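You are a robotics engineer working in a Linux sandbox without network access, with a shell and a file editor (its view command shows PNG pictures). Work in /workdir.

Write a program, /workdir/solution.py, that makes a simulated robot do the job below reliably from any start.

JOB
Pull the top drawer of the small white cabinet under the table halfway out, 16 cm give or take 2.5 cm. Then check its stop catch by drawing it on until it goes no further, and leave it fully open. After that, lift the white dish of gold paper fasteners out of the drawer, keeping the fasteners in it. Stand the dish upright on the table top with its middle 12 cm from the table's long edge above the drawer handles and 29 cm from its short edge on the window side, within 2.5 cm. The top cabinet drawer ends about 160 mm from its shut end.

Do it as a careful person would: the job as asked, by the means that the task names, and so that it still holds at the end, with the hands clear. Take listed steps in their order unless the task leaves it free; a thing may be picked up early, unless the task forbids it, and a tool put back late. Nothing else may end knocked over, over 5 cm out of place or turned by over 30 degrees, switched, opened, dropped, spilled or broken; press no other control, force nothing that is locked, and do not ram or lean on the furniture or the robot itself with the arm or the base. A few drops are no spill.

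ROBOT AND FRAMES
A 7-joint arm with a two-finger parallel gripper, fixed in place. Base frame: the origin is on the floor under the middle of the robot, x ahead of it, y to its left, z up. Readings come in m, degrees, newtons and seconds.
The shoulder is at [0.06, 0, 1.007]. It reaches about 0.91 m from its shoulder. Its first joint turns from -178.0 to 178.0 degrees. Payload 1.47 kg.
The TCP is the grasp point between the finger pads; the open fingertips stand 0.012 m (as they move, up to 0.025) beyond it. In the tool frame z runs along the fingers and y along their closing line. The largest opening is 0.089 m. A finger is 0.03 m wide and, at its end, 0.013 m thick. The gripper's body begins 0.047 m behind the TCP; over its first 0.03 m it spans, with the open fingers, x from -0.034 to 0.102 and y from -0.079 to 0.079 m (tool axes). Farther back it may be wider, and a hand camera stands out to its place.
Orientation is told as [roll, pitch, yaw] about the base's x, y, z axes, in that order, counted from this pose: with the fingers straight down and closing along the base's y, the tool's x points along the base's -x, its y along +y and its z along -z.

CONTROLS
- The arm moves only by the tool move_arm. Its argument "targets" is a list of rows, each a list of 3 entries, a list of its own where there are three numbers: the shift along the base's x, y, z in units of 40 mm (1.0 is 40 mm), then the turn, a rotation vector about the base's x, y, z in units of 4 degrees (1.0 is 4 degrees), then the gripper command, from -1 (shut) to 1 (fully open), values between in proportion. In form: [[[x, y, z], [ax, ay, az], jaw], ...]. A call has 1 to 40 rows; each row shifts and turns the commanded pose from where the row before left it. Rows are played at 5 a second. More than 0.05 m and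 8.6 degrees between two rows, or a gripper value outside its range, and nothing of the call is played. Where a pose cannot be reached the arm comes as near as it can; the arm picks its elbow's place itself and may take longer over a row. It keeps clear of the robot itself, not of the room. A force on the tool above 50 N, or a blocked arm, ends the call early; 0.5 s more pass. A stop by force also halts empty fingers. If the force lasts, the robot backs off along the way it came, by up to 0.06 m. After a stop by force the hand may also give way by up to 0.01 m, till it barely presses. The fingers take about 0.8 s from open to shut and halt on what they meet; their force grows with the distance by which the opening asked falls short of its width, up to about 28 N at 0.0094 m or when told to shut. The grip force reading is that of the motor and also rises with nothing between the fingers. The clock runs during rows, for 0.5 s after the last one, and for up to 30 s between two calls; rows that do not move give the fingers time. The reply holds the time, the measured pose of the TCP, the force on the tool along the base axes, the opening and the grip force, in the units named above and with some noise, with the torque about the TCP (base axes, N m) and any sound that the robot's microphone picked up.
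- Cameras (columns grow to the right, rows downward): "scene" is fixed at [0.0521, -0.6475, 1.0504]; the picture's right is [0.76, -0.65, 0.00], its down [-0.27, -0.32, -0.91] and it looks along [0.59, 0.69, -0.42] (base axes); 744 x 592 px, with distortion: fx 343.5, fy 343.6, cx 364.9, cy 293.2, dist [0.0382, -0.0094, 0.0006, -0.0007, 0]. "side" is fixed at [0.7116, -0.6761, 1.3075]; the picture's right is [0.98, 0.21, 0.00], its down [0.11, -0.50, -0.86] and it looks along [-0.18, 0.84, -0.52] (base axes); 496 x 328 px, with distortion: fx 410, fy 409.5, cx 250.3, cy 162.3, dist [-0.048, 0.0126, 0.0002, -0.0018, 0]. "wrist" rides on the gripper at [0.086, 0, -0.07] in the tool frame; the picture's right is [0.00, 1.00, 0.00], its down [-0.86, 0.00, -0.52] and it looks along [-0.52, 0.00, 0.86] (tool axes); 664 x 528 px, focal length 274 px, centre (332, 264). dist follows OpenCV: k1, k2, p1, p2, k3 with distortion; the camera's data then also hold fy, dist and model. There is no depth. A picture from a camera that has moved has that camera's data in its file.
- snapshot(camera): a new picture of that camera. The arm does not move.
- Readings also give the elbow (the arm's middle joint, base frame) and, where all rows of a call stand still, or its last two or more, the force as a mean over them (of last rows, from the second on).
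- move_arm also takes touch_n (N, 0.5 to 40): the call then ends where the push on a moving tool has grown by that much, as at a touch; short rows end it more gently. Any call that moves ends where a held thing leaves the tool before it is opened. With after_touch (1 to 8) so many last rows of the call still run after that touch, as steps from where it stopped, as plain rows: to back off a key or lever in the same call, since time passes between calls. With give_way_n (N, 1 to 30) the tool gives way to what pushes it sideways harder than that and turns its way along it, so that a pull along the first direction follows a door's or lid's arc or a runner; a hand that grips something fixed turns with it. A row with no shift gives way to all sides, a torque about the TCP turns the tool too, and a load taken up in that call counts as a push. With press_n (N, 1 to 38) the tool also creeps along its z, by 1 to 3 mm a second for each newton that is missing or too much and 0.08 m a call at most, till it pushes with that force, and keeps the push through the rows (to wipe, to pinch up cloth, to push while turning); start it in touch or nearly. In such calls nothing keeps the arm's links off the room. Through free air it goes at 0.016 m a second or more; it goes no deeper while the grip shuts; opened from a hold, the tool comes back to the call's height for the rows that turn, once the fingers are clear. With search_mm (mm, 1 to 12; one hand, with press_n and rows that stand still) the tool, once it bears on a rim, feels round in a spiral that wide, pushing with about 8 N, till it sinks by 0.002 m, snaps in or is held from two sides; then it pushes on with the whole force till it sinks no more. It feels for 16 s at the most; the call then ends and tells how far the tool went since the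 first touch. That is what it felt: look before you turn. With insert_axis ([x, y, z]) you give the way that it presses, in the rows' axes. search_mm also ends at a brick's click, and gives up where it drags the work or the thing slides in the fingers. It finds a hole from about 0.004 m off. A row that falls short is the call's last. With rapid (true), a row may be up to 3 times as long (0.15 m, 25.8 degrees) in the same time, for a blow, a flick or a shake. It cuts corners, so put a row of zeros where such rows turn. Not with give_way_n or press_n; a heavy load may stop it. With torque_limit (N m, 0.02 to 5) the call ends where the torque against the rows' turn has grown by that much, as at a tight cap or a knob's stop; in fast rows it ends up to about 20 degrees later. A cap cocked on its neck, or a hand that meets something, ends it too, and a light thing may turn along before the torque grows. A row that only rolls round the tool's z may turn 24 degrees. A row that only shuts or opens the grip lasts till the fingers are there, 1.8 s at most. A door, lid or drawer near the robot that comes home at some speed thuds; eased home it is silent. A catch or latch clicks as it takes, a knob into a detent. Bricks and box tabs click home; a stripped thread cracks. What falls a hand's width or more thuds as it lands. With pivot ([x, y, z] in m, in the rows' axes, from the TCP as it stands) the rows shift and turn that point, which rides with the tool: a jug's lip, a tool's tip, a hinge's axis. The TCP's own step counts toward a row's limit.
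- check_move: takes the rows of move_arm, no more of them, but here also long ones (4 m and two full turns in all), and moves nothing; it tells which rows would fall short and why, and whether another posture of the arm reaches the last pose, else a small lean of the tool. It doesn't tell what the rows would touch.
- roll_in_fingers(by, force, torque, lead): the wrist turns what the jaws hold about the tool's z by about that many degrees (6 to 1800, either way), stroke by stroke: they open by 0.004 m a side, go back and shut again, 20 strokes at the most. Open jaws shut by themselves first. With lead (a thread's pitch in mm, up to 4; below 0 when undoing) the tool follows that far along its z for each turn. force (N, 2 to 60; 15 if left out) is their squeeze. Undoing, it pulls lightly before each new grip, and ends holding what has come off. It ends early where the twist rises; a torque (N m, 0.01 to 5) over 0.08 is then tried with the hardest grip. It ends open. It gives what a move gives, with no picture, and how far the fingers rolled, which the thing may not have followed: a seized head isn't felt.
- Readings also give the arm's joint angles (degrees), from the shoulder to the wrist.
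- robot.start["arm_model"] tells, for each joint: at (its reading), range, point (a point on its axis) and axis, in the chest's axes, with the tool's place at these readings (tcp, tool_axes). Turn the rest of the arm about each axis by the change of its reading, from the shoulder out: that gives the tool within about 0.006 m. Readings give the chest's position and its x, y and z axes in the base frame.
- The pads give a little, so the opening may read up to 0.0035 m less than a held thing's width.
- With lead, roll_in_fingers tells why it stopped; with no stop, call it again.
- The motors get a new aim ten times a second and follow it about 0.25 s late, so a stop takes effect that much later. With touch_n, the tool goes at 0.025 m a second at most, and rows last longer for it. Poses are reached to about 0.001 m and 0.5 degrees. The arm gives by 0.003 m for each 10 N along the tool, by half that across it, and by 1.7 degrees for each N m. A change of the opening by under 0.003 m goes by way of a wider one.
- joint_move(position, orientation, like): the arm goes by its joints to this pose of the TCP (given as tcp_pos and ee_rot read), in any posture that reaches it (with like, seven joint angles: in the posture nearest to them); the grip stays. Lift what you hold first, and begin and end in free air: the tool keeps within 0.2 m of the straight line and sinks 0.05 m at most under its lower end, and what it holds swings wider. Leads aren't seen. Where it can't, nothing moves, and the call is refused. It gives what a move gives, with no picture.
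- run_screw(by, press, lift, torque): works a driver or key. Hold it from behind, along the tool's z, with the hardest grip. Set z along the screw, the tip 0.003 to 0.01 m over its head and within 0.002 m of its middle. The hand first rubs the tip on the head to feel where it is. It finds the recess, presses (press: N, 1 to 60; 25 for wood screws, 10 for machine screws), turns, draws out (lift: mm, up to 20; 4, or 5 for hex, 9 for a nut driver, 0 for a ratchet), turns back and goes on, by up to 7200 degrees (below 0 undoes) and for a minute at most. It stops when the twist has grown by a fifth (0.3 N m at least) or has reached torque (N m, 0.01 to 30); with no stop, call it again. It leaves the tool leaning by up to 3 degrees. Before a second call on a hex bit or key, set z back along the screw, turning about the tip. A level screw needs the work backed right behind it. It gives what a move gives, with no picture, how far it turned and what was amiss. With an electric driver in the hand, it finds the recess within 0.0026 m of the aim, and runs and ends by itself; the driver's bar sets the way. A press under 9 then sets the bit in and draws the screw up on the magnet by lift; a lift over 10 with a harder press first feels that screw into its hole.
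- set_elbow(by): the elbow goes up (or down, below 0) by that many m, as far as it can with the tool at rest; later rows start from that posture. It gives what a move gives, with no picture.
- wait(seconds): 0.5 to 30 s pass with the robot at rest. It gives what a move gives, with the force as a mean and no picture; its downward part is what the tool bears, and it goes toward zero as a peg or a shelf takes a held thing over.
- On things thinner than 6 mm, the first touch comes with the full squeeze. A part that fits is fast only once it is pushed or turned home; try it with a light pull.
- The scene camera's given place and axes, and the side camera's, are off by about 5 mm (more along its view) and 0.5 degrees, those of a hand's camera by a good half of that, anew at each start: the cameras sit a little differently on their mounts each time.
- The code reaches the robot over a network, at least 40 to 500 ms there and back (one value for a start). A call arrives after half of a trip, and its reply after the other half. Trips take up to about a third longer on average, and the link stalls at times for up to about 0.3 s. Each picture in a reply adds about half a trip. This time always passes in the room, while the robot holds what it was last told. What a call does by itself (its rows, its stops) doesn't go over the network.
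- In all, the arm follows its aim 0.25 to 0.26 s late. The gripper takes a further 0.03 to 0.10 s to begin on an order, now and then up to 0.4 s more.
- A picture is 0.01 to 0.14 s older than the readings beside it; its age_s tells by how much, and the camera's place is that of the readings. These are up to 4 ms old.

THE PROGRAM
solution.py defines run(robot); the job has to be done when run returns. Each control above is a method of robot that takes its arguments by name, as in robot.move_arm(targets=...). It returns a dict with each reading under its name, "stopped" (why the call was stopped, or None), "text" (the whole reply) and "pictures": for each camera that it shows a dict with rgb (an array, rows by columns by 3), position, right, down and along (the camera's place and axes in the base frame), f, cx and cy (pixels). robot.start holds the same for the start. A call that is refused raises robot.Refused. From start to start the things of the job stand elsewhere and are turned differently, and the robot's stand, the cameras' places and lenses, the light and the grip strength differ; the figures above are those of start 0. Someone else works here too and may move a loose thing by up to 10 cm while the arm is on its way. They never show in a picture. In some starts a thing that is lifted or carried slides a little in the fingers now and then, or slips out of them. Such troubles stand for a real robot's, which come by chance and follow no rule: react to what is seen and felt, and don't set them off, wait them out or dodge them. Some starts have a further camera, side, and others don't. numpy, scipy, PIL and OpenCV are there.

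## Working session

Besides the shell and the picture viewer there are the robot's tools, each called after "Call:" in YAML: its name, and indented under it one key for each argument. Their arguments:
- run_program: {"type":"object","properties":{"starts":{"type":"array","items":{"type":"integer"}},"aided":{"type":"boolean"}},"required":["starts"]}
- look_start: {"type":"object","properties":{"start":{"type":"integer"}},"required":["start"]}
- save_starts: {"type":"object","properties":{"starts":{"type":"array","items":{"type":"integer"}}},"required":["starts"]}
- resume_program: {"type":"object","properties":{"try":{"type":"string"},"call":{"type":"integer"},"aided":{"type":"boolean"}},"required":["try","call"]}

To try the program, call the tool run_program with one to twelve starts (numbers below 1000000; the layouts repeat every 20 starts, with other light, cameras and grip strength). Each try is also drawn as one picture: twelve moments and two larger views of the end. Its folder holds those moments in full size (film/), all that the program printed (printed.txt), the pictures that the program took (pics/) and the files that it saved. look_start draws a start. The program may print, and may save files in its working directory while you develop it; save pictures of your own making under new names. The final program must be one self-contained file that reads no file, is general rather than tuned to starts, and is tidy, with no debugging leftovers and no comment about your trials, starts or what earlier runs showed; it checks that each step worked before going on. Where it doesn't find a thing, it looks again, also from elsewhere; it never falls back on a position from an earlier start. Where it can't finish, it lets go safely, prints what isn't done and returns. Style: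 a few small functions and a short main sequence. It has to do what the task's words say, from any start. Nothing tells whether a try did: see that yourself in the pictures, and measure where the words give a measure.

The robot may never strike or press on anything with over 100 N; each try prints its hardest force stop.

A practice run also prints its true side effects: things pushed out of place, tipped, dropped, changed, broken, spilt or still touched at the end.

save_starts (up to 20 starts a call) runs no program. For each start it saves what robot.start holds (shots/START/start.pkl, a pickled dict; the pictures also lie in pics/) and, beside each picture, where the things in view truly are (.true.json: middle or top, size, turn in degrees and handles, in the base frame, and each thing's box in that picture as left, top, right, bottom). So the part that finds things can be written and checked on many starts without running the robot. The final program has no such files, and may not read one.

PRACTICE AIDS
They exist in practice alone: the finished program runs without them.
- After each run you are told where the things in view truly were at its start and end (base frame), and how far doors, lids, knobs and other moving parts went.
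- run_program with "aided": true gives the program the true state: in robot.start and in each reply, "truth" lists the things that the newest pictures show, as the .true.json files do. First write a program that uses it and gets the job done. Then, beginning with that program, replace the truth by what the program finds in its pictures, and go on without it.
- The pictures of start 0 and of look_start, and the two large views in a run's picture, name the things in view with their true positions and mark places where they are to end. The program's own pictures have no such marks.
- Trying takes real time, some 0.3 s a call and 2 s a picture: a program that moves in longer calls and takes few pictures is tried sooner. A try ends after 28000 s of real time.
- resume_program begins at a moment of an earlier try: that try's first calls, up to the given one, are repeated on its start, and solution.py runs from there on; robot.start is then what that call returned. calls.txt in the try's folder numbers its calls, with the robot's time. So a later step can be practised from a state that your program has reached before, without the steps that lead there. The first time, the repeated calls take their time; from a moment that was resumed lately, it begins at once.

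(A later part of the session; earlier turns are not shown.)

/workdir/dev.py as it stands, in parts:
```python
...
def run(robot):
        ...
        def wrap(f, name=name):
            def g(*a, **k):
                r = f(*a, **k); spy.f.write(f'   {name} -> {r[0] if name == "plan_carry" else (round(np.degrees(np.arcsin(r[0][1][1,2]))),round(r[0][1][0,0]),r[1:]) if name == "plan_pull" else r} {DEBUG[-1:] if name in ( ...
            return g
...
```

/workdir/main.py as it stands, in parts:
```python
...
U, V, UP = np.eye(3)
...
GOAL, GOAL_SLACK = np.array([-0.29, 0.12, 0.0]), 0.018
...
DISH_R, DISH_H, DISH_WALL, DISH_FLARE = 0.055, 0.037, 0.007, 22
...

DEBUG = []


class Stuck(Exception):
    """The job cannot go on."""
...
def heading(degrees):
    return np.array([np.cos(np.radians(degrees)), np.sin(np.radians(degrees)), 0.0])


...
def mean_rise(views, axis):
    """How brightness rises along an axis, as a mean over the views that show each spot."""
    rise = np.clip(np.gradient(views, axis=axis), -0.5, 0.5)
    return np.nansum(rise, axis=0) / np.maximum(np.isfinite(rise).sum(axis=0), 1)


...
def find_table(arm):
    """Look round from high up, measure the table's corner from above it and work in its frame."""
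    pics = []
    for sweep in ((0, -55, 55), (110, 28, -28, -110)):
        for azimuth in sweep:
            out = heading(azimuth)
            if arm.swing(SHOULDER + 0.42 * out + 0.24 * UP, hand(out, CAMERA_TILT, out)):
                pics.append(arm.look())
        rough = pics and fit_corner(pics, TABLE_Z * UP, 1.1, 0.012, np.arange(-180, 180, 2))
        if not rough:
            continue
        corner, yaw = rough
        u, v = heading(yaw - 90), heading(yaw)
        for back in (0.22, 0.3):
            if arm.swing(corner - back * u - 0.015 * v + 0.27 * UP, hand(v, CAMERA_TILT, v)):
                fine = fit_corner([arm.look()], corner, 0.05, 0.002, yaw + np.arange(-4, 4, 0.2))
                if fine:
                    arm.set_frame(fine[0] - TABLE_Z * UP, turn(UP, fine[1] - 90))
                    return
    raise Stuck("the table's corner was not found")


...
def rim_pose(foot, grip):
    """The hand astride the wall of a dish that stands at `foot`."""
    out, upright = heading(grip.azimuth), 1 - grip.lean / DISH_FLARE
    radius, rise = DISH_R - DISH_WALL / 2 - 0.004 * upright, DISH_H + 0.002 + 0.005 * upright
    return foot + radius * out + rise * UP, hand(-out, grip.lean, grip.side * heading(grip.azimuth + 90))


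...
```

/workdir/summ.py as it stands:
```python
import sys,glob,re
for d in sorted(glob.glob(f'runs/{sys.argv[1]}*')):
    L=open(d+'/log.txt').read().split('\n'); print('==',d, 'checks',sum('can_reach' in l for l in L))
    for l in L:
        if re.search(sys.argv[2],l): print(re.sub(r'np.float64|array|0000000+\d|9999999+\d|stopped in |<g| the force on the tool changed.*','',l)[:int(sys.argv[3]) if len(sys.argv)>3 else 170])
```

View /workdir/m1.png

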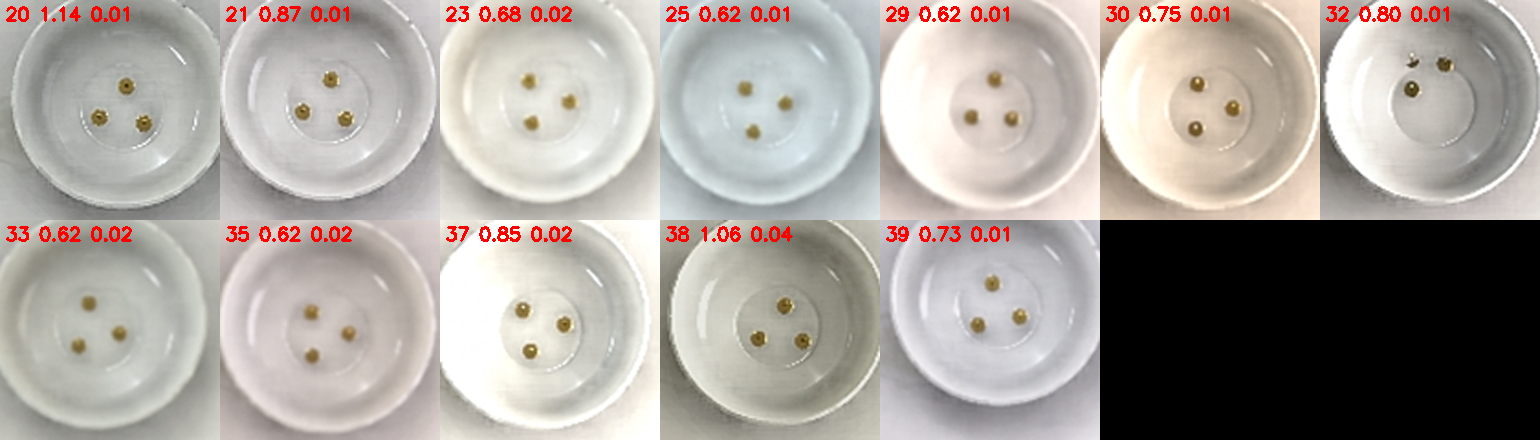

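```bash
cd /workdir && python3 summ.py 016_start32 'take_dish|carry_dish|fit_dish|shows_gold|set_down' 190; python3 summ.py 016_start39 'take_dish|carry_dish|fit_dish|shows_gold|set_down|REFUSED' 190; python3 summ.py 016_start25 'take_dish|carry_dish|fit_dish|shows_gold|set_down|REFUSED' 190
```

```text
== runs/016_start32 checks 5
   fit_dish -> [-0.292      -0.08219773  0.515     ] [0.438]
52 set_jaws<take_dish<move_dish t121.9 p[-0.2744, -0.1481, 0.9797] F[-0.5, 0.5, 0.1] w0.0341/0.1 q[-40, -7, -13, 126, 23, 54, 10]  
53 move<travel<take_dish t125.4 p[-0.2734, -0.1495, 0.6467] F[-0.7, 0.7, -0.7] w0.0341/0.0 q[-52, 39, 6, 125, 71, 17, -42]  
54 move<travel<take_dish t126.8 p[-0.275, -0.1489, 0.5971] F[0.2, 0.2, 0.3] w0.0341/0.0 q[-55, 48, 9, 119, 78, 13, -51]  
55 look<take_dish<move_dish [([-0.29, -0.085, 0.534], 0), ([-0.298, -0.097, 0.528], 0), ([-0.278, -0.085, 0.528], 0), ([-0.298, -0.073, 0.528], 0)]
   fit_dish -> [-0.289      -0.08519773  0.515     ] [0.498]
56 move<travel<take_dish t128.4 p[-0.2719, -0.1528, 0.5974] F[-0.0, -0.1, -0.4] w0.0341/0.0 q[-55, 48, 9, 119, 77, 14, -51]  
57 move<take_dish<move_dish t130.9 p[-0.2759, -0.1346, 0.5557] F[0.0, 0.3, -1.0] w0.0341/0.0 q[-54, 57, 11, 112, 81, 11, -54] {'touch_n': 3} 
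58 set_jaws<take_dish<move_dish t132.8 p[-0.2761, -0.1354, 0.5545] F[-1.4, -0.7, 0.0] w0.007/28.2 q[-54, 57, 11, 112, 81, 11, -55]  
59 move<carry_dish<move_dish t134.2 p[-0.2756, -0.1479, 0.5791] F[0.4, -0.0, -0.4] w0.007/27.4 q[-55, 52, 10, 117, 80, 12, -54]  
60 move<carry_dish<move_dish t136.3 p[-0.2732, -0.1512, 0.6975] F[1.4, 1.5, 1.7] w0.0001/23.0 q[-49, 30, 2, 130, 65, 20, -34]  row 8: the held thing left the tool; the commanded pose is 
61 move<travel<carry_dish t138.4 p[-0.2795, -0.1633, 0.83] F[0.4, -0.1, -0.3] w0.0001/22.5 q[-43, 6, -8, 138, 40, 34, -9]  
   fit_dish -> [-0.286      -0.11119773  0.515     ] [0.401]
70 set_jaws<take_dish<move_dish t159.2 p[-0.3151, -0.1604, 0.9797] F[-0.2, -0.1, -0.3] w0.0346/0.1 q[-32, -15, -10, 133, -1, 52, -101]  
71 move<travel<take_dish t162.7 p[-0.3146, -0.1609, 0.6516] F[0.3, 0.2, 0.5] w0.0346/0.2 q[-45, 35, 6, 140, 24, -5, -124]  
72 move<travel<take_dish t164.0 p[-0.3146, -0.1608, 0.6016] F[0.1, 0.3, 0.5] w0.0346/0.2 q[-48, 46, 9, 136, 22, -11, -124]  
73 look<take_dish<move_dish [([-0.285, -0.115, 0.534], 0), ([-0.296, -0.106, 0.528], 0), ([-0.295, -0.09, 0.528], 0), ([-0.277, -0.094, 0.528], 0)]
   fit_dish -> [-0.286      -0.11319773  0.515     ] [0.479]
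74 move<travel<take_dish t165.7 p[-0.3138, -0.1629, 0.6016] F[0.1, -0.4, -0.7] w0.0346/0.0 q[-48, 46, 9, 136, 22, -12, -124]  
75 move<take_dish<move_dish t168.2 p[-0.3102, -0.1551, 0.5562] F[-0.2, -0.2, -0.5] w0.0346/0.1 q[-48, 55, 9, 129, 20, -14, -123] {'touch_n': 3} 
76 set_jaws<take_dish<move_dish t170.1 p[-0.3084, -0.1535, 0.5605] F[-0.9, -0.2, 6.8] w0.0085/27.9 q[-50, 55, 10, 130, 19, -16, -124]  
77 move<carry_dish<move_dish t171.6 p[-0.3121, -0.1579, 0.5789] F[-0.7, 0.6, -0.9] w0.0069/27.5 q[-62, 57, 19, 137, 11, -34, -126]  
78 move<carry_dish<move_dish t175.1 p[-0.3119, -0.1569, 0.8348] F[-0.1, 0.1, -0.1] w0.0069/28.1 q[-85, -2, 47, 152, 32, 9, -129]  
79 move<carry_dish<move_dish t177.4 p[-0.3132, -0.0412, 0.8339] F[-0.2, 0.0, -0.3] w0.0069/27.7 q[-65, 14, 29, 135, -18, 11, -82]  
80 move<carry_dish<move_dish t179.5 p[-0.3122, 0.0748, 0.8337] F[0.3, 0.9, -0.7] w0.0069/28.1 q[-49, 30, 22, 111, -26, 21, -72]  
81 move<set_down<move_dish t182.4 p[-0.3122, 0.0738, 0.7992] F[-0.3, -0.8, 0.4] w0.0069/27.7 q[-46, 33, 18, 111, -29, 17, -70] {'touch_n': 2.5} row 11:
82 set_jaws<set_down<move_dish t184.3 p[-0.3118, 0.0738, 0.7992] F[0.7, 0.1, -0.4] w0.0279/0.1 q[-46, 33, 18, 111, -28, 17, -70]  
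83 move<set_down<move_dish t186.2 p[-0.3191, 0.0592, 0.841] F[0.1, -0.3, 0.1] w0.0279/0.1 q[-50, 26, 23, 115, -25, 20, -73]  
   fit_dish -> None [0.077]
   fit_dish -> [-0.288  0.122  0.76 ] [0.612]
   shows_gold -> False [0.06]
   shows_gold -> True [0.5]
== runs/016_start39 checks 4
   fit_dish -> [-0.287      -0.05008585  0.515     ] [0.468]
52 set_jaws<take_dish<move_dish t132.7 p[-0.3046, -0.1159, 0.9803] F[0.4, -0.4, 0.3] w0.0342/0.1 q[-99, 2, 14, 119, 14, 39, 56]  
53 move<travel<take_dish t136.5 p[-0.3034, -0.1169, 0.6457] F[0.5, 0.8, 0.2] w0.0342/0.1 q[-100, 48, 17, 121, 14, -7, 45]  
54 move<travel<take_dish t138.0 p[-0.3038, -0.1158, 0.5957] F[0.5, -1.2, 0.1] w0.0342/0.0 q[-100, 57, 16, 116, 13, -11, 44]  
55 look<take_dish<move_dish [([-0.29, -0.054, 0.534], 0), ([-0.298, -0.065, 0.528], 0), ([-0.278, -0.054, 0.528], 0), ([-0.299, -0.042, 0.528], 0)]
   fit_dish -> [-0.287      -0.06008585  0.515     ] [0.344]
56 move<travel<take_dish t140.3 p[-0.3043, -0.1259, 0.5958] F[-0.9, -0.1, 0.1] w0.0342/0.1 q[-101, 57, 17, 117, 13, -12, 43]  
57 move<take_dish<move_dish t143.0 p[-0.2999, -0.1104, 0.5538] F[0.5, -1.1, -0.4] w0.0342/0.1 q[-99, 65, 16, 109, 12, -12, 43] {'touch_n': 3} 
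58 set_jaws<take_dish<move_dish t145.2 p[-0.2999, -0.1102, 0.5542] F[-0.6, 0.6, 1.7] w0.0067/21.9 q[-99, 65, 16, 109, 12, -12, 43]  
59 move<carry_dish<move_dish t146.7 p[-0.3005, -0.1357, 0.5789] F[-0.1, -0.4, -1.1] w0.0067/21.8 q[-103, 60, 17, 116, 12, -13, 42]  
60 move<carry_dish<move_dish t150.4 p[-0.3001, -0.1601, 0.8346] F[-0.2, 0.1, -0.8] w0.0067/22.0 q[-113, 13, 26, 134, 16, 16, 47]  
61 move<carry_dish<move_dish t152.8 p[-0.3072, -0.0438, 0.8342] F[0.6, -0.7, -0.7] w0.0067/22.1 q[-90, 25, 12, 115, 1, 19, 74]  
62 move<carry_dish<move_dish t155.3 p[-0.3138, 0.0737, 0.8348] F[-0.3, 0.4, -1.9] w0.0067/22.3 q[-76, 41, 4, 89, -4, 29, 93]  
63 move<set_down<move_dish t158.1 p[-0.3133, 0.0735, 0.8081] F[0.7, -0.1, -0.4] w0.0067/22.1 q[-76, 44, 4, 89, -6, 26, 94] {'touch_n': 2.5} row 9:
64 move<set_down<move_dish t159.5 p[-0.3134, 0.0742, 0.8078] F[0.7, -0.7, 0.3] w0.0067/21.5 q[-76, 44, 4, 89, -6, 26, 94] {'touch_n': 2.5} row 2:
65 set_jaws<set_down<move_dish t161.7 p[-0.3133, 0.0742, 0.8078] F[-0.0, 0.7, -0.6] w0.028/0.1 q[-76, 44, 4, 89, -6, 26, 94]  
66 move<set_down<move_dish t163.9 p[-0.3215, 0.0591, 0.85] F[-0.3, -0.1, -0.1] w0.028/0.1 q[-76, 36, 4, 93, -5, 29, 93]  
   fit_dish -> None [0.079]
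   fit_dish -> [-0.286  0.128  0.76 ] [0.584]
   shows_gold -> False [0.03]
   shows_gold -> True [0.55]
== runs/016_start25 checks 4
   fit_dish -> [-0.289       0.00598393  0.515     ] [0.271]
52 set_jaws<take_dish<move_dish t111.8 p[-0.2892, -0.0951, 0.9797] F[-0.0, -0.4, 0.6] w0.0335/0.1 q[56, 8, -40, 112, -18, 53, -18]  
53 move<travel<take_dish t115.2 p[-0.2883, -0.0944, 0.6457] F[0.3, -0.4, 0.0] w0.0335/0.0 q[42, 50, -26, 117, -6, 8, -13]  
54 move<travel<take_dish t116.7 p[-0.2893, -0.0613, 0.5955] F[-0.1, 0.4, 0.4] w0.0335/0.0 q[35, 60, -23, 108, -6, 6, -15]  
55 look<take_dish<move_dish [([-0.286, 0.008, 0.534], 0), ([-0.295, -0.004, 0.528], 0), ([-0.274, 0.008, 0.528], 0), ([-0.295, 0.02, 0.528], 0)]
   fit_dish -> [-0.288       0.00298393  0.515     ] [0.5]
56 move<travel<take_dish t118.1 p[-0.2876, -0.0653, 0.5955] F[0.7, 0.1, 0.4] w0.0335/0.1 q[36, 60, -24, 109, -6, 6, -14]  
57 move<take_dish<move_dish t120.5 p[-0.2886, -0.0491, 0.5536] F[-0.2, -0.5, 0.1] w0.0335/0.2 q[33, 68, -22, 102, -5, 4, -14] {'touch_n': 3} 
58 set_jaws<take_dish<move_dish t122.3 p[-0.2886, -0.0489, 0.5541] F[-0.4, 0.6, 1.2] w0.0066/27.6 q[33, 68, -22, 102, -5, 4, -14]  
59 move<carry_dish<move_dish t123.9 p[-0.2891, -0.1063, 0.5799] F[0.6, 1.1, -1.2] w0.0066/28.0 q[41, 61, -24, 112, -4, 4, -10]  
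60 move<carry_dish<move_dish t127.5 p[-0.2879, -0.1618, 0.8338] F[0.5, -1.3, -0.4] w0.0061/27.8 q[65, 19, -43, 127, -15, 32, -8]  
61 move<carry_dish<move_dish t129.5 p[-0.2835, -0.0442, 0.8346] F[0.4, -0.1, -1.5] w0.0061/27.2 q[46, 26, -37, 119, -5, 27, -33]  
62 move<carry_dish<move_dish t131.6 p[-0.2795, 0.069, 0.8347] F[-0.4, 0.5, -0.9] w0.0061/27.1 q[25, 34, -26, 104, 2, 28, -54]  
63 move<set_down<move_dish t133.9 p[-0.2791, 0.0693, 0.8079] F[-0.6, 0.6, -2.0] w0.0061/27.3 q[24, 37, -25, 104, 3, 24, -53] {'touch_n': 2.5} row 9:
64 move<set_down<move_dish t135.2 p[-0.2789, 0.0698, 0.8076] F[-0.6, 0.0, 0.5] w0.0061/27.6 q[23, 37, -25, 104, 3, 24, -53] {'touch_n': 2.5} row 2:
65 set_jaws<set_down<move_dish t137.0 p[-0.2789, 0.0698, 0.8076] F[0.1, 0.1, 0.0] w0.0276/0.0 q[24, 37, -25, 104, 3, 24, -53]  
66 move<set_down<move_dish t138.9 p[-0.2765, 0.0513, 0.8498] F[1.3, -0.1, -0.7] w0.0276/0.1 q[27, 30, -28, 108, 0, 28, -51]  
   fit_dish -> None [0.062]
   fit_dish -> [-0.292  0.124  0.76 ] [0.577]
   shows_gold -> False [0.03]
   shows_gold -> True [0.48]
```

```bash
cd /workdir; ls runs | tail -30; ls runs/016_start32; cat runs/016_start32/printed.txt
```

```text
012_start18
012_start2
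012_start3
012_start4
012_start5
012_start7
012_start8
012_start9
013_start11
013_start14
013_start16
013_start2
013_start4
013_start6
013_start7
013_start8
014_start14
015_start14
016_start20
016_start21
016_start23
016_start25
016_start29
016_start30
016_start32
016_start33
016_start35
016_start37
016_start38
016_start39
calls.txt
film
film.png
log.txt
pics
printed.txt
solution.py
```

View /workdir/start0/pics/000_scene.png

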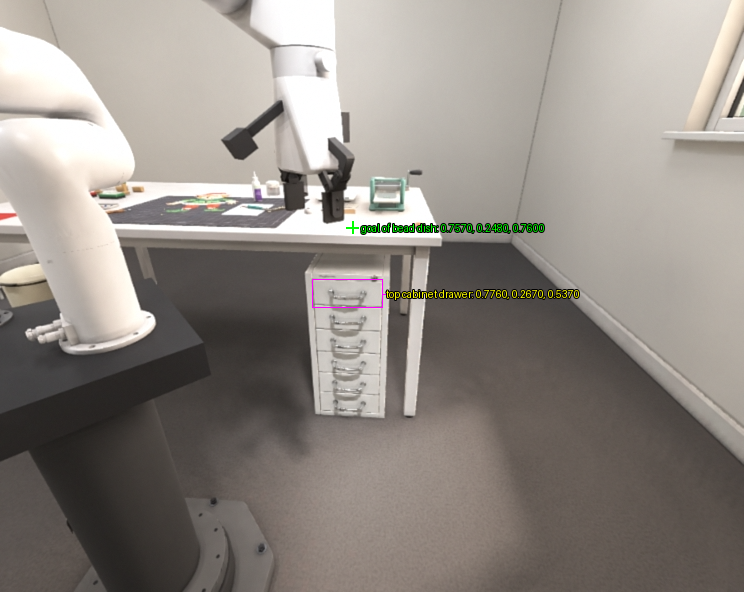

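```bash
cd /workdir && cp main.py main_v4.py && python3 - <<'E'
import re
s=open('main.py').read()
s=s.replace("DEBUG = []\n\n\n","")
s=''.join(l for l in s.splitlines(True) if 'DEBUG' not in l)
s=s.replace('''    rise = np.clip(np.gradient(views, axis=axis), -0.5, 0.5)
    return np.nansum(rise, axis=0) / np.maximum(np.isfinite(rise).sum(axis=0), 1)''','''    slope = np.clip(np.gradient(views, axis=axis), -0.5, 0.5)
    return np.nansum(slope, axis=0) / np.maximum(np.isfinite(slope).sum(axis=0), 1)''')
s=s.replace('''    for sweep in ((0, -55, 55), (110, 28, -28, -110)):
        for azimuth in sweep:''','''    for azimuths in ((0, -55, 55), (110, 28, -28, -110)):
        for azimuth in azimuths:''')
s=s.replace('''    radius, rise = DISH_R - DISH_WALL / 2 - 0.004 * upright, DISH_H + 0.002 + 0.005 * upright
    return foot + radius * out + rise * UP,''','''    radius, height = DISH_R - DISH_WALL / 2 - 0.004 * upright, DISH_H + 0.002 + 0.005 * upright
    return foot + radius * out + height * UP,''')
open('main.py','w').write(s)
d=open('dev.py').read()
d=d.replace(''' {DEBUG[-1:] if name in ("fit_dish","plan_carry","plan_pull","shows_gold") else ""}''','')
open('dev.py','w').write(d)
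E
python3 -m pyflakes main.py 2>&1 | head; awk 'length>118{print FILENAME": "FNR": "length}' main.py; wc -l main.py
python3 - <<'E'
import re
s=open('/workdir/main.py').read()
for n in sorted(set(re.findall(r'\b[A-Z][A-Z_]{2,}\b',s))|set(re.findall(r'def (\w+)',s))):
    c=len(re.findall(r'\b'+n+r'\b',s))
    if c<2: print('unused',n)
E
cat runs/016_start20/calls.txt | sed -n 38,72p | cut -c1-110; python3 summ.py 016_start20 '.' 60 | sed -n 44,85p
```

```text
python3.13: No module named pyflakes
725 main.py
unused INTER_LINEAR
unused TCP
unused run
38 87.7 s move_arm
39 89.3 s move_arm
40 91.1 s move_arm
41 93.9 s move_arm
42 97.2 s move_arm
43 99.2 s move_arm
44 101.4 s joint_move
45 101.6 s snapshot
46 102.5 s joint_move
47 102.6 s snapshot
48 103.6 s joint_move
49 103.7 s snapshot
50 114.3 s joint_move
51 114.5 s check_move
52 116.7 s move_arm
53 120.3 s move_arm
54 121.6 s move_arm
55 121.7 s snapshot
56 123.1 s move_arm
57 125.5 s move_arm
58 127.4 s move_arm
59 128.6 s move_arm
60 132.0 s move_arm
61 134.5 s move_arm
62 137.1 s move_arm
63 140.0 s move_arm
64 141.8 s move_arm
65 143.7 s move_arm
66 145.7 s move_arm
67 147.8 s move_arm
68 149.7 s joint_move
69 149.8 s snapshot
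70 150.8 s joint_move
71 150.9 s snapshot
72 152.6 s joint_move
36 set_jaws<pull_drawer t78.9 p[-0.2925, -0.1736, 0.5557] F[
37 move<draw_to_stop<pull_drawer t86.5 p[-0.2931, -0.3304, 0
38 move<draw_to_stop<pull_drawer t87.7 p[-0.2931, -0.3305, 0
39 set_jaws<pull_drawer t89.3 p[-0.2931, -0.3305, 0.556] F[0
40 move<travel<pull_drawer t91.1 p[-0.2927, -0.3625, 0.5863]
41 move<travel<pull_drawer t93.9 p[-0.2921, -0.2908, 0.7185]
42 move<travel<pull_drawer t97.2 p[-0.2914, -0.1411, 0.9798]
43 set_jaws<pull_drawer t99.2 p[-0.2914, -0.1412, 0.9795] F[
44 swing<look_from<pull_drawer t101.4 p[-0.2914, -0.1399, 0.
45 look<look_from<pull_drawer [([-0.295, -0.208, 0.534], 0)]
   fit_opening -> 0.311 
   pull_drawer -> ((0.31529674599587204), True) 
46 swing<look_from<move_dish t102.5 p[-0.2915, -0.1398, 0.97
47 look<look_from<move_dish [([-0.295, -0.208, 0.534], 0)]
   fit_opening -> 0.311 
48 swing<find_dish<move_dish t103.6 p[-0.2915, -0.1398, 0.97
49 look<find_dish<move_dish [([-0.295, -0.208, 0.534], 0)]
   fit_dish -> [-0.293      -0.20429675  0.515     ] [0.416]
50 swing<prepare<plan_carry t114.3 p[-0.3092, -0.1436, 0.979
51 can_reach<prepare<plan_carry every row is in reach
   plan_carry -> Grip(azimuth=105, lean=16, side=-1) [(0.84,
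52 set_jaws<take_dish<move_dish t116.7 p[-0.309, -0.1435, 0.
53 move<travel<take_dish t120.3 p[-0.3098, -0.1432, 0.6492] 
54 move<travel<take_dish t121.6 p[-0.3086, -0.1434, 0.5986] 
55 look<take_dish<move_dish [([-0.295, -0.208, 0.534], 0), (
   fit_dish -> [-0.292      -0.20829675  0.515     ] [0.451]
56 move<travel<take_dish t123.1 p[-0.3079, -0.1476, 0.5989] 
57 move<take_dish<move_dish t125.5 p[-0.3055, -0.1591, 0.555
58 set_jaws<take_dish<move_dish t127.4 p[-0.3044, -0.1594, 0
59 move<carry_dish<move_dish t128.6 p[-0.3053, -0.1517, 0.57
60 move<carry_dish<move_dish t132.0 p[-0.3048, -0.1468, 0.83
61 move<carry_dish<move_dish t134.5 p[-0.335, -0.0085, 0.834
62 move<carry_dish<move_dish t137.1 p[-0.342, 0.1153, 0.8349
63 move<set_down<move_dish t140.0 p[-0.3423, 0.1158, 0.7988]
64 set_jaws<set_down<move_dish t141.8 p[-0.3417, 0.1153, 0.7
65 move<set_down<move_dish t143.7 p[-0.3599, 0.1136, 0.8416]
66 move<rise<move_dish t145.7 p[-0.3587, 0.1134, 0.9814] F[0
67 set_jaws<rise<move_dish t147.8 p[-0.3589, 0.1136, 0.9812]
68 swing<look_from<move_dish t149.7 p[-0.2918, -0.1404, 0.98
69 look<look_from<move_dish []
   fit_opening -> 0.311 
70 swing<find_dish<move_dish t150.8 p[-0.2919, -0.1403, 0.98
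```

```bash
cd /workdir
cat > mk.sh <<'E'
#!/bin/sh
cd /workdir; cat main.py dev.py "$@" > solution.py; python3 -c "import solution"
E
cat > stressA.py <<'E'


# ---- fault injection: the first look at the dish is wrong, the first placement is off the goal
_run2 = run
def run(robot):
    rng = np.random.default_rng(int(robot.start["pictures"]["wrist"]["rgb"].sum()))
    state = {"looks": 0, "placed": 0}
    true_goal = GOAL.copy()
    ang = rng.uniform(0, 360); off = rng.uniform(0.04, 0.09) * heading(ang); off[1] = max(off[1], -0.06)
    f0, p0, s0 = find_dish, plan_carry, set_down
    def f(arm, front, out):
        foot = f0(arm, front, out); state["looks"] += 1
        if state["looks"] == 1:
            d = rng.choice([0.02, 0.025, 0.03, 0.04, 0.06]) * (1 if foot[1] < -0.12 else -1)
            print("look error", d); foot = foot + d * V
        return foot
    def p(*a):
        GOAL[:] = true_goal + (off if not state["placed"] else 0)
        try: return p0(*a)
        finally: GOAL[:] = true_goal
    def s(*a):
        s0(*a); state["placed"] += 1
    globals().update(find_dish=f, plan_carry=p, set_down=s)
    print("offset", off.round(3))
    _run2(robot)
E
./mk.sh stressA.py
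```

```text
(no output)
```

Call:
run_program:
  starts: [40,42,46,47,49,53,56,57]
  aided: true

```text
start 40: the program ran to its end; ended at 238 s after 113 calls; force stops 0; side effects: none; picture: runs/017_start40/film.png
truly, at the start (base frame, m): top cabinet drawer middle [0.776, 0.267, 0.537], slid to 0.0 (shut 0.0, open 0.315); right front of the table top [0.785, 0.191, 0.76], turned -45.0 degrees
truly, at the end (base frame, m): top cabinet drawer middle [0.553, 0.044, 0.537], slid to 0.315 (shut 0.0, open 0.315); bead dish middle [0.76, 0.247, 0.778], turned 22.0 degrees; right front of the table top [0.785, 0.191, 0.76], turned -45.0 degrees; paper fastener middle [0.76, 0.247, 0.772], turned 30.0 degrees; paper fastener middle [0.784, 0.241, 0.772], turned 23.0 degrees; eraser middle [0.919, 0.085, 0.766], turned 25.0 degrees; embossing folder middle [1.0, 0.321, 0.822], turned to -0.0 degrees (shut 0.0, open 100.0); gift tag middle [0.887, 0.414, 0.761], turned -39.0 degrees; stud pot middle [0.746, 0.486, 0.769], turned -45.0 degrees; press bed middle [1.007, 0.329, 0.816], slid to 0.0 (shut 0.0, open 0.172); stud pot lid middle [0.821, 0.483, 0.764], turned -45.0 degrees
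truly, parts that move: top cabinet drawer slides from 0 (shut) to 315 (open) mm: 0 at the start, 0 to 315 on the way, 315 at the end; embossing folder turns from 0 (shut) to 100 (open) degrees: -0 at the start, -0 to -0 on the way, -0 at the end; press bed slides from 0 (shut) to 172 (open) mm: 0 at the start, 0 to 0 on the way, 0 at the end; second cabinet drawer slides from 0 (shut) to 315 (open) mm: 0 at the start, 0 to 0 on the way, 0 at the end; third cabinet drawer slides from 0 (shut) to 315 (open) mm: 0 at the start, 0 to 0 on the way, 0 at the end; fourth cabinet drawer slides from 0 (shut) to 315 (open) mm: 0 at the start, 0 to 0 on the way, 0 at the end; fifth cabinet drawer slides from 0 (shut) to 315 (open) mm: 0 at the start, 0 to 0 on the way, 0 at the end; tweezers leaf turns from 0 (shut) to 5 (open) degrees: -0 at the start, -0 to -0 on the way, -0 at the end
offset [ 0.052 -0.055  0.   ]
look error 0.03

start 42: the program ran to its end; ended at 303 s after 141 calls; force stops 0; side effects: none; picture: runs/017_start42/film.png
truly, at the start (base frame, m): top cabinet drawer middle [0.635, 0.267, 0.537], slid to 0.0 (shut 0.0, open 0.315); right front of the table top [0.643, 0.191, 0.76], turned -45.0 degrees; stud pot middle [0.605, 0.486, 0.769], turned -45.0 degrees; tweezers middle [0.546, 0.597, 0.767], turned 10.0 degrees; tweezers leaf middle [0.552, 0.591, 0.767], turned to -0.0 degrees (shut 0.0, open 5.0); pick-up tool cap middle [0.498, 0.625, 0.768], turned 25.0 degrees
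truly, at the end (base frame, m): top cabinet drawer middle [0.412, 0.044, 0.537], slid to 0.315 (shut 0.0, open 0.315); bead dish middle [0.613, 0.251, 0.778], turned 23.0 degrees; right front of the table top [0.643, 0.191, 0.76], turned -45.0 degrees; paper fastener middle [0.608, 0.235, 0.772], turned 22.0 degrees; paper fastener middle [0.6, 0.258, 0.772], turned 22.0 degrees; paper fastener middle [0.623, 0.252, 0.772], turned 20.0 degrees; eraser middle [0.778, 0.085, 0.766], turned 25.0 degrees; stud pot middle [0.605, 0.486, 0.769], turned -45.0 degrees; gift tag middle [0.746, 0.414, 0.761], turned -39.0 degrees; embossing folder middle [0.858, 0.321, 0.822], turned to -0.0 degrees (shut 0.0, open 100.0); press bed middle [0.866, 0.329, 0.816], slid to 0.0 (shut 0.0, open 0.172); stud pot lid middle [0.679, 0.483, 0.764], turned -45.0 degrees
truly, parts that move: top cabinet drawer slides from 0 (shut) to 315 (open) mm: 0 at the start, 0 to 315 on the way, 315 at the end; tweezers leaf turns from 0 (shut) to 5 (open) degrees: -0 at the start, -0 to -0 on the way, -0 at the end; embossing folder turns from 0 (shut) to 100 (open) degrees: -0 at the start, -0 to -0 on the way, -0 at the end; press bed slides from 0 (shut) to 172 (open) mm: 0 at the start, 0 to 0 on the way, 0 at the end; second cabinet drawer slides from 0 (shut) to 315 (open) mm: 0 at the start, 0 to 0 on the way, 0 at the end; third cabinet drawer slides from 0 (shut) to 315 (open) mm: 0 at the start, 0 to 0 on the way, 0 at the end; fourth cabinet drawer slides from 0 (shut) to 315 (open) mm: 0 at the start, 0 to 0 on the way, 0 at the end; fifth cabinet drawer slides from 0 (shut) to 315 (open) mm: 0 at the start, 0 to 0 on the way, 0 at the end
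offset [0.076 0.046 0.   ]
look error 0.06

start 46: the program ran to its end; ended at 239 s after 112 calls; force stops 0; side effects: none; picture: runs/017_start46/film.png
truly, at the start (base frame, m): top cabinet drawer middle [0.705, 0.479, 0.537], slid to 0.0 (shut 0.0, open 0.315); right front of the table top [0.714, 0.403, 0.76], turned -45.0 degrees
truly, at the end (base frame, m): top cabinet drawer middle [0.483, 0.257, 0.537], slid to 0.315 (shut 0.0, open 0.315); bead dish middle [0.692, 0.46, 0.778], turned -30.0 degrees; right front of the table top [0.714, 0.403, 0.76], turned -45.0 degrees; paper fastener middle [0.679, 0.453, 0.772], turned -30.0 degrees; paper fastener middle [0.702, 0.454, 0.772], turned -27.0 degrees; paper fastener middle [0.69, 0.475, 0.772], turned -26.0 degrees; eraser middle [0.848, 0.297, 0.766], turned 25.0 degrees; embossing folder middle [0.929, 0.533, 0.822], turned to -0.0 degrees (shut 0.0, open 100.0); gift tag middle [0.816, 0.626, 0.761], turned -39.0 degrees; stud pot middle [0.676, 0.698, 0.769], turned -45.0 degrees; press bed middle [0.936, 0.541, 0.816], slid to 0.0 (shut 0.0, open 0.172); stud pot lid middle [0.75, 0.695, 0.764], turned -45.0 degrees
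truly, parts that move: top cabinet drawer slides from 0 (shut) to 315 (open) mm: 0 at the start, 0 to 315 on the way, 315 at the end; embossing folder turns from 0 (shut) to 100 (open) degrees: -0 at the start, -0 to -0 on the way, -0 at the end; press bed slides from 0 (shut) to 172 (open) mm: 0 at the start, 0 to 0 on the way, 0 at the end; second cabinet drawer slides from 0 (shut) to 315 (open) mm: 0 at the start, 0 to 0 on the way, 0 at the end; third cabinet drawer slides from 0 (shut) to 315 (open) mm: 0 at the start, 0 to 0 on the way, 0 at the end; fourth cabinet drawer slides from 0 (shut) to 315 (open) mm: 0 at the start, 0 to 0 on the way, 0 at the end; fifth cabinet drawer slides from 0 (shut) to 315 (open) mm: 0 at the start, 0 to 0 on the way, 0 at the end; press crank turns from 0 (shut) to 1080 (open) degrees: 0 at the start, 0 to 0 on the way, 0 at the end
offset [ 0.052 -0.003  0.   ]
look error -0.06

start 47: the program ran to its end; ended at 217 s after 113 calls; force stops 0; side effects: none; picture: runs/017_start47/film.png
truly, at the start (base frame, m): top cabinet drawer middle [0.705, 0.267, 0.537], slid to 0.0 (shut 0.0, open 0.315); right front of the table top [0.714, 0.191, 0.76], turned -45.0 degrees
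truly, at the end (base frame, m): top cabinet drawer middle [0.483, 0.044, 0.537], slid to 0.315 (shut 0.0, open 0.315); bead dish middle [0.687, 0.246, 0.778], turned -55.0 degrees; right front of the table top [0.714, 0.191, 0.76], turned -45.0 degrees; paper fastener middle [0.672, 0.246, 0.772], turned -56.0 degrees; paper fastener middle [0.694, 0.236, 0.772], turned -55.0 degrees; paper fastener middle [0.693, 0.259, 0.772], turned -56.0 degrees; eraser middle [0.848, 0.085, 0.766], turned 25.0 degrees; embossing folder middle [0.929, 0.321, 0.822], turned to -0.0 degrees (shut 0.0, open 100.0); gift tag middle [0.817, 0.414, 0.761], turned -39.0 degrees; stud pot middle [0.676, 0.486, 0.769], turned -45.0 degrees; press bed middle [0.937, 0.329, 0.816], slid to 0.0 (shut 0.0, open 0.172); stud pot lid middle [0.75, 0.483, 0.764], turned -45.0 degrees
truly, parts that move: top cabinet drawer slides from 0 (shut) to 315 (open) mm: 0 at the start, 0 to 315 on the way, 315 at the end; embossing folder turns from 0 (shut) to 100 (open) degrees: -0 at the start, -0 to -0 on the way, -0 at the end; press bed slides from 0 (shut) to 172 (open) mm: 0 at the start, 0 to 0 on the way, 0 at the end; second cabinet drawer slides from 0 (shut) to 315 (open) mm: 0 at the start, 0 to 0 on the way, 0 at the end; third cabinet drawer slides from 0 (shut) to 315 (open) mm: 0 at the start, 0 to 0 on the way, 0 at the end; fourth cabinet drawer slides from 0 (shut) to 315 (open) mm: 0 at the start, 0 to 0 on the way, 0 at the end; fifth cabinet drawer slides from 0 (shut) to 315 (open) mm: 0 at the start, 0 to 0 on the way, 0 at the end; tweezers leaf turns from 0 (shut) to 5 (open) degrees: -0 at the start, -0 to -0 on the way, -0 at the end
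offset [-0.041  0.046  0.   ]
look error -0.02

start 49: the program ran to its end; ended at 336 s after 141 calls; force stops 0; side effects: none; picture: runs/017_start49/film.png
truly, at the start (base frame, m): top cabinet drawer middle [0.705, 0.267, 0.537], slid to 0.0 (shut 0.0, open 0.315); right front of the table top [0.714, 0.191, 0.76], turned -45.0 degrees; stud pot middle [0.676, 0.486, 0.769], turned -45.0 degrees; stud pot lid middle [0.75, 0.483, 0.764], turned -45.0 degrees; tweezers middle [0.617, 0.597, 0.767], turned 10.0 degrees; tweezers leaf middle [0.623, 0.591, 0.767], turned to -0.0 degrees (shut 0.0, open 5.0); gift tag middle [0.817, 0.414, 0.761], turned -39.0 degrees; pick-up tool cap middle [0.569, 0.625, 0.768], turned 25.0 degrees
truly, at the end (base frame, m): top cabinet drawer middle [0.483, 0.044, 0.537], slid to 0.315 (shut 0.0, open 0.315); bead dish middle [0.685, 0.252, 0.778], turned -33.0 degrees; right front of the table top [0.714, 0.191, 0.76], turned -45.0 degrees; paper fastener middle [0.673, 0.247, 0.772], turned -33.0 degrees; paper fastener middle [0.696, 0.246, 0.772], turned -33.0 degrees; paper fastener middle [0.686, 0.267, 0.772], turned -33.0 degrees; eraser middle [0.848, 0.085, 0.766], turned 25.0 degrees; stud pot middle [0.676, 0.486, 0.769], turned -45.0 degrees; gift tag middle [0.817, 0.414, 0.761], turned -39.0 degrees; embossing folder middle [0.929, 0.321, 0.822], turned to -0.0 degrees (shut 0.0, open 100.0); press bed middle [0.937, 0.329, 0.816], slid to 0.0 (shut 0.0, open 0.172); stud pot lid middle [0.75, 0.483, 0.764], turned -45.0 degrees
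truly, parts that move: top cabinet drawer slides from 0 (shut) to 315 (open) mm: 0 at the start, 0 to 315 on the way, 315 at the end; tweezers leaf turns from 0 (shut) to 5 (open) degrees: -0 at the start, -0 to -0 on the way, -0 at the end; embossing folder turns from 0 (shut) to 100 (open) degrees: -0 at the start, -0 to -0 on the way, -0 at the end; press bed slides from 0 (shut) to 172 (open) mm: 0 at the start, 0 to 0 on the way, 0 at the end; second cabinet drawer slides from 0 (shut) to 315 (open) mm: 0 at the start, 0 to 0 on the way, 0 at the end; third cabinet drawer slides from 0 (shut) to 315 (open) mm: 0 at the start, 0 to 0 on the way, 0 at the end; fourth cabinet drawer slides from 0 (shut) to 315 (open) mm: 0 at the start, 0 to 0 on the way, 0 at the end; fifth cabinet drawer slides from 0 (shut) to 315 (open) mm: 0 at the start, 0 to 0 on the way, 0 at the end
offset [0.058 0.035 0.   ]
look error -0.02

start 53: the program ran to its end; ended at 242 s after 113 calls; force stops 0; side effects: none; picture: runs/017_start53/film.png
truly, at the start (base frame, m): top cabinet drawer middle [0.705, 0.197, 0.537], slid to 0.0 (shut 0.0, open 0.315); right front of the table top [0.714, 0.12, 0.76], turned -45.0 degrees; eraser middle [0.849, 0.014, 0.766], turned 25.0 degrees; stud pot middle [0.676, 0.416, 0.769], turned -45.0 degrees; gift tag middle [0.817, 0.343, 0.761], turned -39.0 degrees
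truly, at the end (base frame, m): top cabinet drawer middle [0.483, -0.026, 0.537], slid to 0.315 (shut 0.0, open 0.315); bead dish middle [0.691, 0.178, 0.778], turned -52.0 degrees; right front of the table top [0.714, 0.12, 0.76], turned -45.0 degrees; paper fastener middle [0.687, 0.179, 0.772], turned -51.0 degrees; paper fastener middle [0.716, 0.174, 0.772], turned -47.0 degrees; eraser middle [0.849, 0.014, 0.766], turned 25.0 degrees; gift tag middle [0.817, 0.343, 0.761], turned -39.0 degrees; embossing folder middle [0.929, 0.251, 0.822], turned to -0.0 degrees (shut 0.0, open 100.0); stud pot middle [0.676, 0.416, 0.769], turned -45.0 degrees; press bed middle [0.937, 0.258, 0.816], slid to 0.0 (shut 0.0, open 0.172); stud pot lid middle [0.75, 0.412, 0.764], turned -45.0 degrees
truly, parts that move: top cabinet drawer slides from 0 (shut) to 315 (open) mm: 0 at the start, 0 to 315 on the way, 315 at the end; embossing folder turns from 0 (shut) to 100 (open) degrees: -0 at the start, -0 to -0 on the way, -0 at the end; press bed slides from 0 (shut) to 172 (open) mm: 0 at the start, 0 to 0 on the way, 0 at the end; second cabinet drawer slides from 0 (shut) to 315 (open) mm: 0 at the start, 0 to 0 on the way, 0 at the end; third cabinet drawer slides from 0 (shut) to 315 (open) mm: 0 at the start, 0 to 0 on the way, 0 at the end; fourth cabinet drawer slides from 0 (shut) to 315 (open) mm: 0 at the start, 0 to 0 on the way, 0 at the end; fifth cabinet drawer slides from 0 (shut) to 315 (open) mm: 0 at the start, 0 to 0 on the way, 0 at the end; tweezers leaf turns from 0 (shut) to 5 (open) degrees: -0 at the start, -0 to -0 on the way, -0 at the end
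offset [-0.064  0.058  0.   ]
look error -0.06

start 56: the program ran to its end; ended at 272 s after 113 calls; force stops 0; side effects: none; picture: runs/017_start56/film.png
truly, at the start (base frame, m): top cabinet drawer middle [0.688, -0.01, 0.537], slid to 0.0 (shut 0.0, open 0.315); right front of the table top [0.64, -0.07, 0.76], turned -90.0 degrees; eraser middle [0.66, -0.24, 0.766], turned -20.0 degrees; stud pot middle [0.822, 0.166, 0.769], turned -90.0 degrees; gift tag middle [0.87, 0.015, 0.761], turned -84.0 degrees
truly, at the end (base frame, m): top cabinet drawer middle [0.373, -0.01, 0.537], slid to 0.315 (shut 0.0, open 0.315); bead dish middle [0.667, -0.012, 0.778], turned -66.0 degrees; right front of the table top [0.64, -0.07, 0.76], turned -90.0 degrees; paper fastener middle [0.653, -0.008, 0.772], turned -67.0 degrees; paper fastener middle [0.672, -0.022, 0.772], turned -66.0 degrees; paper fastener middle [0.675, 0.0, 0.772], turned -68.0 degrees; eraser middle [0.66, -0.24, 0.766], turned -20.0 degrees; gift tag middle [0.87, 0.015, 0.761], turned -84.0 degrees; embossing folder middle [0.884, -0.13, 0.822], turned to -0.0 degrees (shut 0.0, open 100.0); stud pot middle [0.822, 0.166, 0.769], turned -90.0 degrees; press bed middle [0.895, -0.13, 0.816], slid to 0.0 (shut 0.0, open 0.172); stud pot lid middle [0.872, 0.111, 0.764], turned -90.0 degrees
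truly, parts that move: top cabinet drawer slides from 0 (shut) to 315 (open) mm: 0 at the start, 0 to 315 on the way, 315 at the end; embossing folder turns from 0 (shut) to 100 (open) degrees: -0 at the start, -0 to -0 on the way, -0 at the end; press bed slides from 0 (shut) to 172 (open) mm: 0 at the start, 0 to 0 on the way, 0 at the end; second cabinet drawer slides from 0 (shut) to 315 (open) mm: 0 at the start, 0 to 0 on the way, 0 at the end; third cabinet drawer slides from 0 (shut) to 315 (open) mm: 0 at the start, 0 to 0 on the way, 0 at the end; fourth cabinet drawer slides from 0 (shut) to 315 (open) mm: 0 at the start, 0 to 0 on the way, 0 at the end; fifth cabinet drawer slides from 0 (shut) to 315 (open) mm: 0 at the start, 0 to 0 on the way, 0 at the end; tweezers leaf turns from 0 (shut) to 5 (open) degrees: -0 at the start, -0 to -0 on the way, -0 at the end
offset [-0.074  0.016  0.   ]
look error -0.06

start 57: the program ran to its end; ended at 268 s after 112 calls; force stops 0; side effects: none; picture: runs/017_start57/film.png
truly, at the start (base frame, m): top cabinet drawer middle [0.741, 0.303, 0.537], slid to 0.0 (shut 0.0, open 0.315); right front of the table top [0.749, 0.227, 0.76], turned -45.0 degrees
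truly, at the end (base frame, m): top cabinet drawer middle [0.518, 0.08, 0.537], slid to 0.315 (shut 0.0, open 0.315); bead dish middle [0.723, 0.29, 0.778], turned 37.0 degrees; right front of the table top [0.749, 0.227, 0.76], turned -45.0 degrees; paper fastener middle [0.723, 0.276, 0.772], turned 38.0 degrees; paper fastener middle [0.708, 0.294, 0.772], turned 37.0 degrees; paper fastener middle [0.731, 0.297, 0.772], turned 37.0 degrees; eraser middle [0.884, 0.121, 0.766], turned 25.0 degrees; gift tag middle [0.852, 0.449, 0.761], turned -39.0 degrees; stud pot middle [0.711, 0.522, 0.769], turned -45.0 degrees; embossing folder middle [0.964, 0.357, 0.822], turned to -0.0 degrees (shut 0.0, open 100.0); press bed middle [0.972, 0.364, 0.816], slid to 0.0 (shut 0.0, open 0.172); stud pot lid middle [0.785, 0.518, 0.764], turned -45.0 degrees
truly, parts that move: top cabinet drawer slides from 0 (shut) to 315 (open) mm: 0 at the start, 0 to 315 on the way, 315 at the end; embossing folder turns from 0 (shut) to 100 (open) degrees: -0 at the start, -0 to -0 on the way, -0 at the end; press bed slides from 0 (shut) to 172 (open) mm: 0 at the start, 0 to 0 on the way, 0 at the end; second cabinet drawer slides from 0 (shut) to 315 (open) mm: 0 at the start, 0 to 0 on the way, 0 at the end; third cabinet drawer slides from 0 (shut) to 315 (open) mm: 0 at the start, 0 to 0 on the way, 0 at the end; fourth cabinet drawer slides from 0 (shut) to 315 (open) mm: 0 at the start, 0 to 0 on the way, 0 at the end; fifth cabinet drawer slides from 0 (shut) to 315 (open) mm: 0 at the start, 0 to 0 on the way, 0 at the end; tweezers leaf turns from 0 (shut) to 5 (open) degrees: -0 at the start, -0 to -0 on the way, -0 at the end
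offset [ 0.035 -0.054  0.   ]
look error 0.03
```

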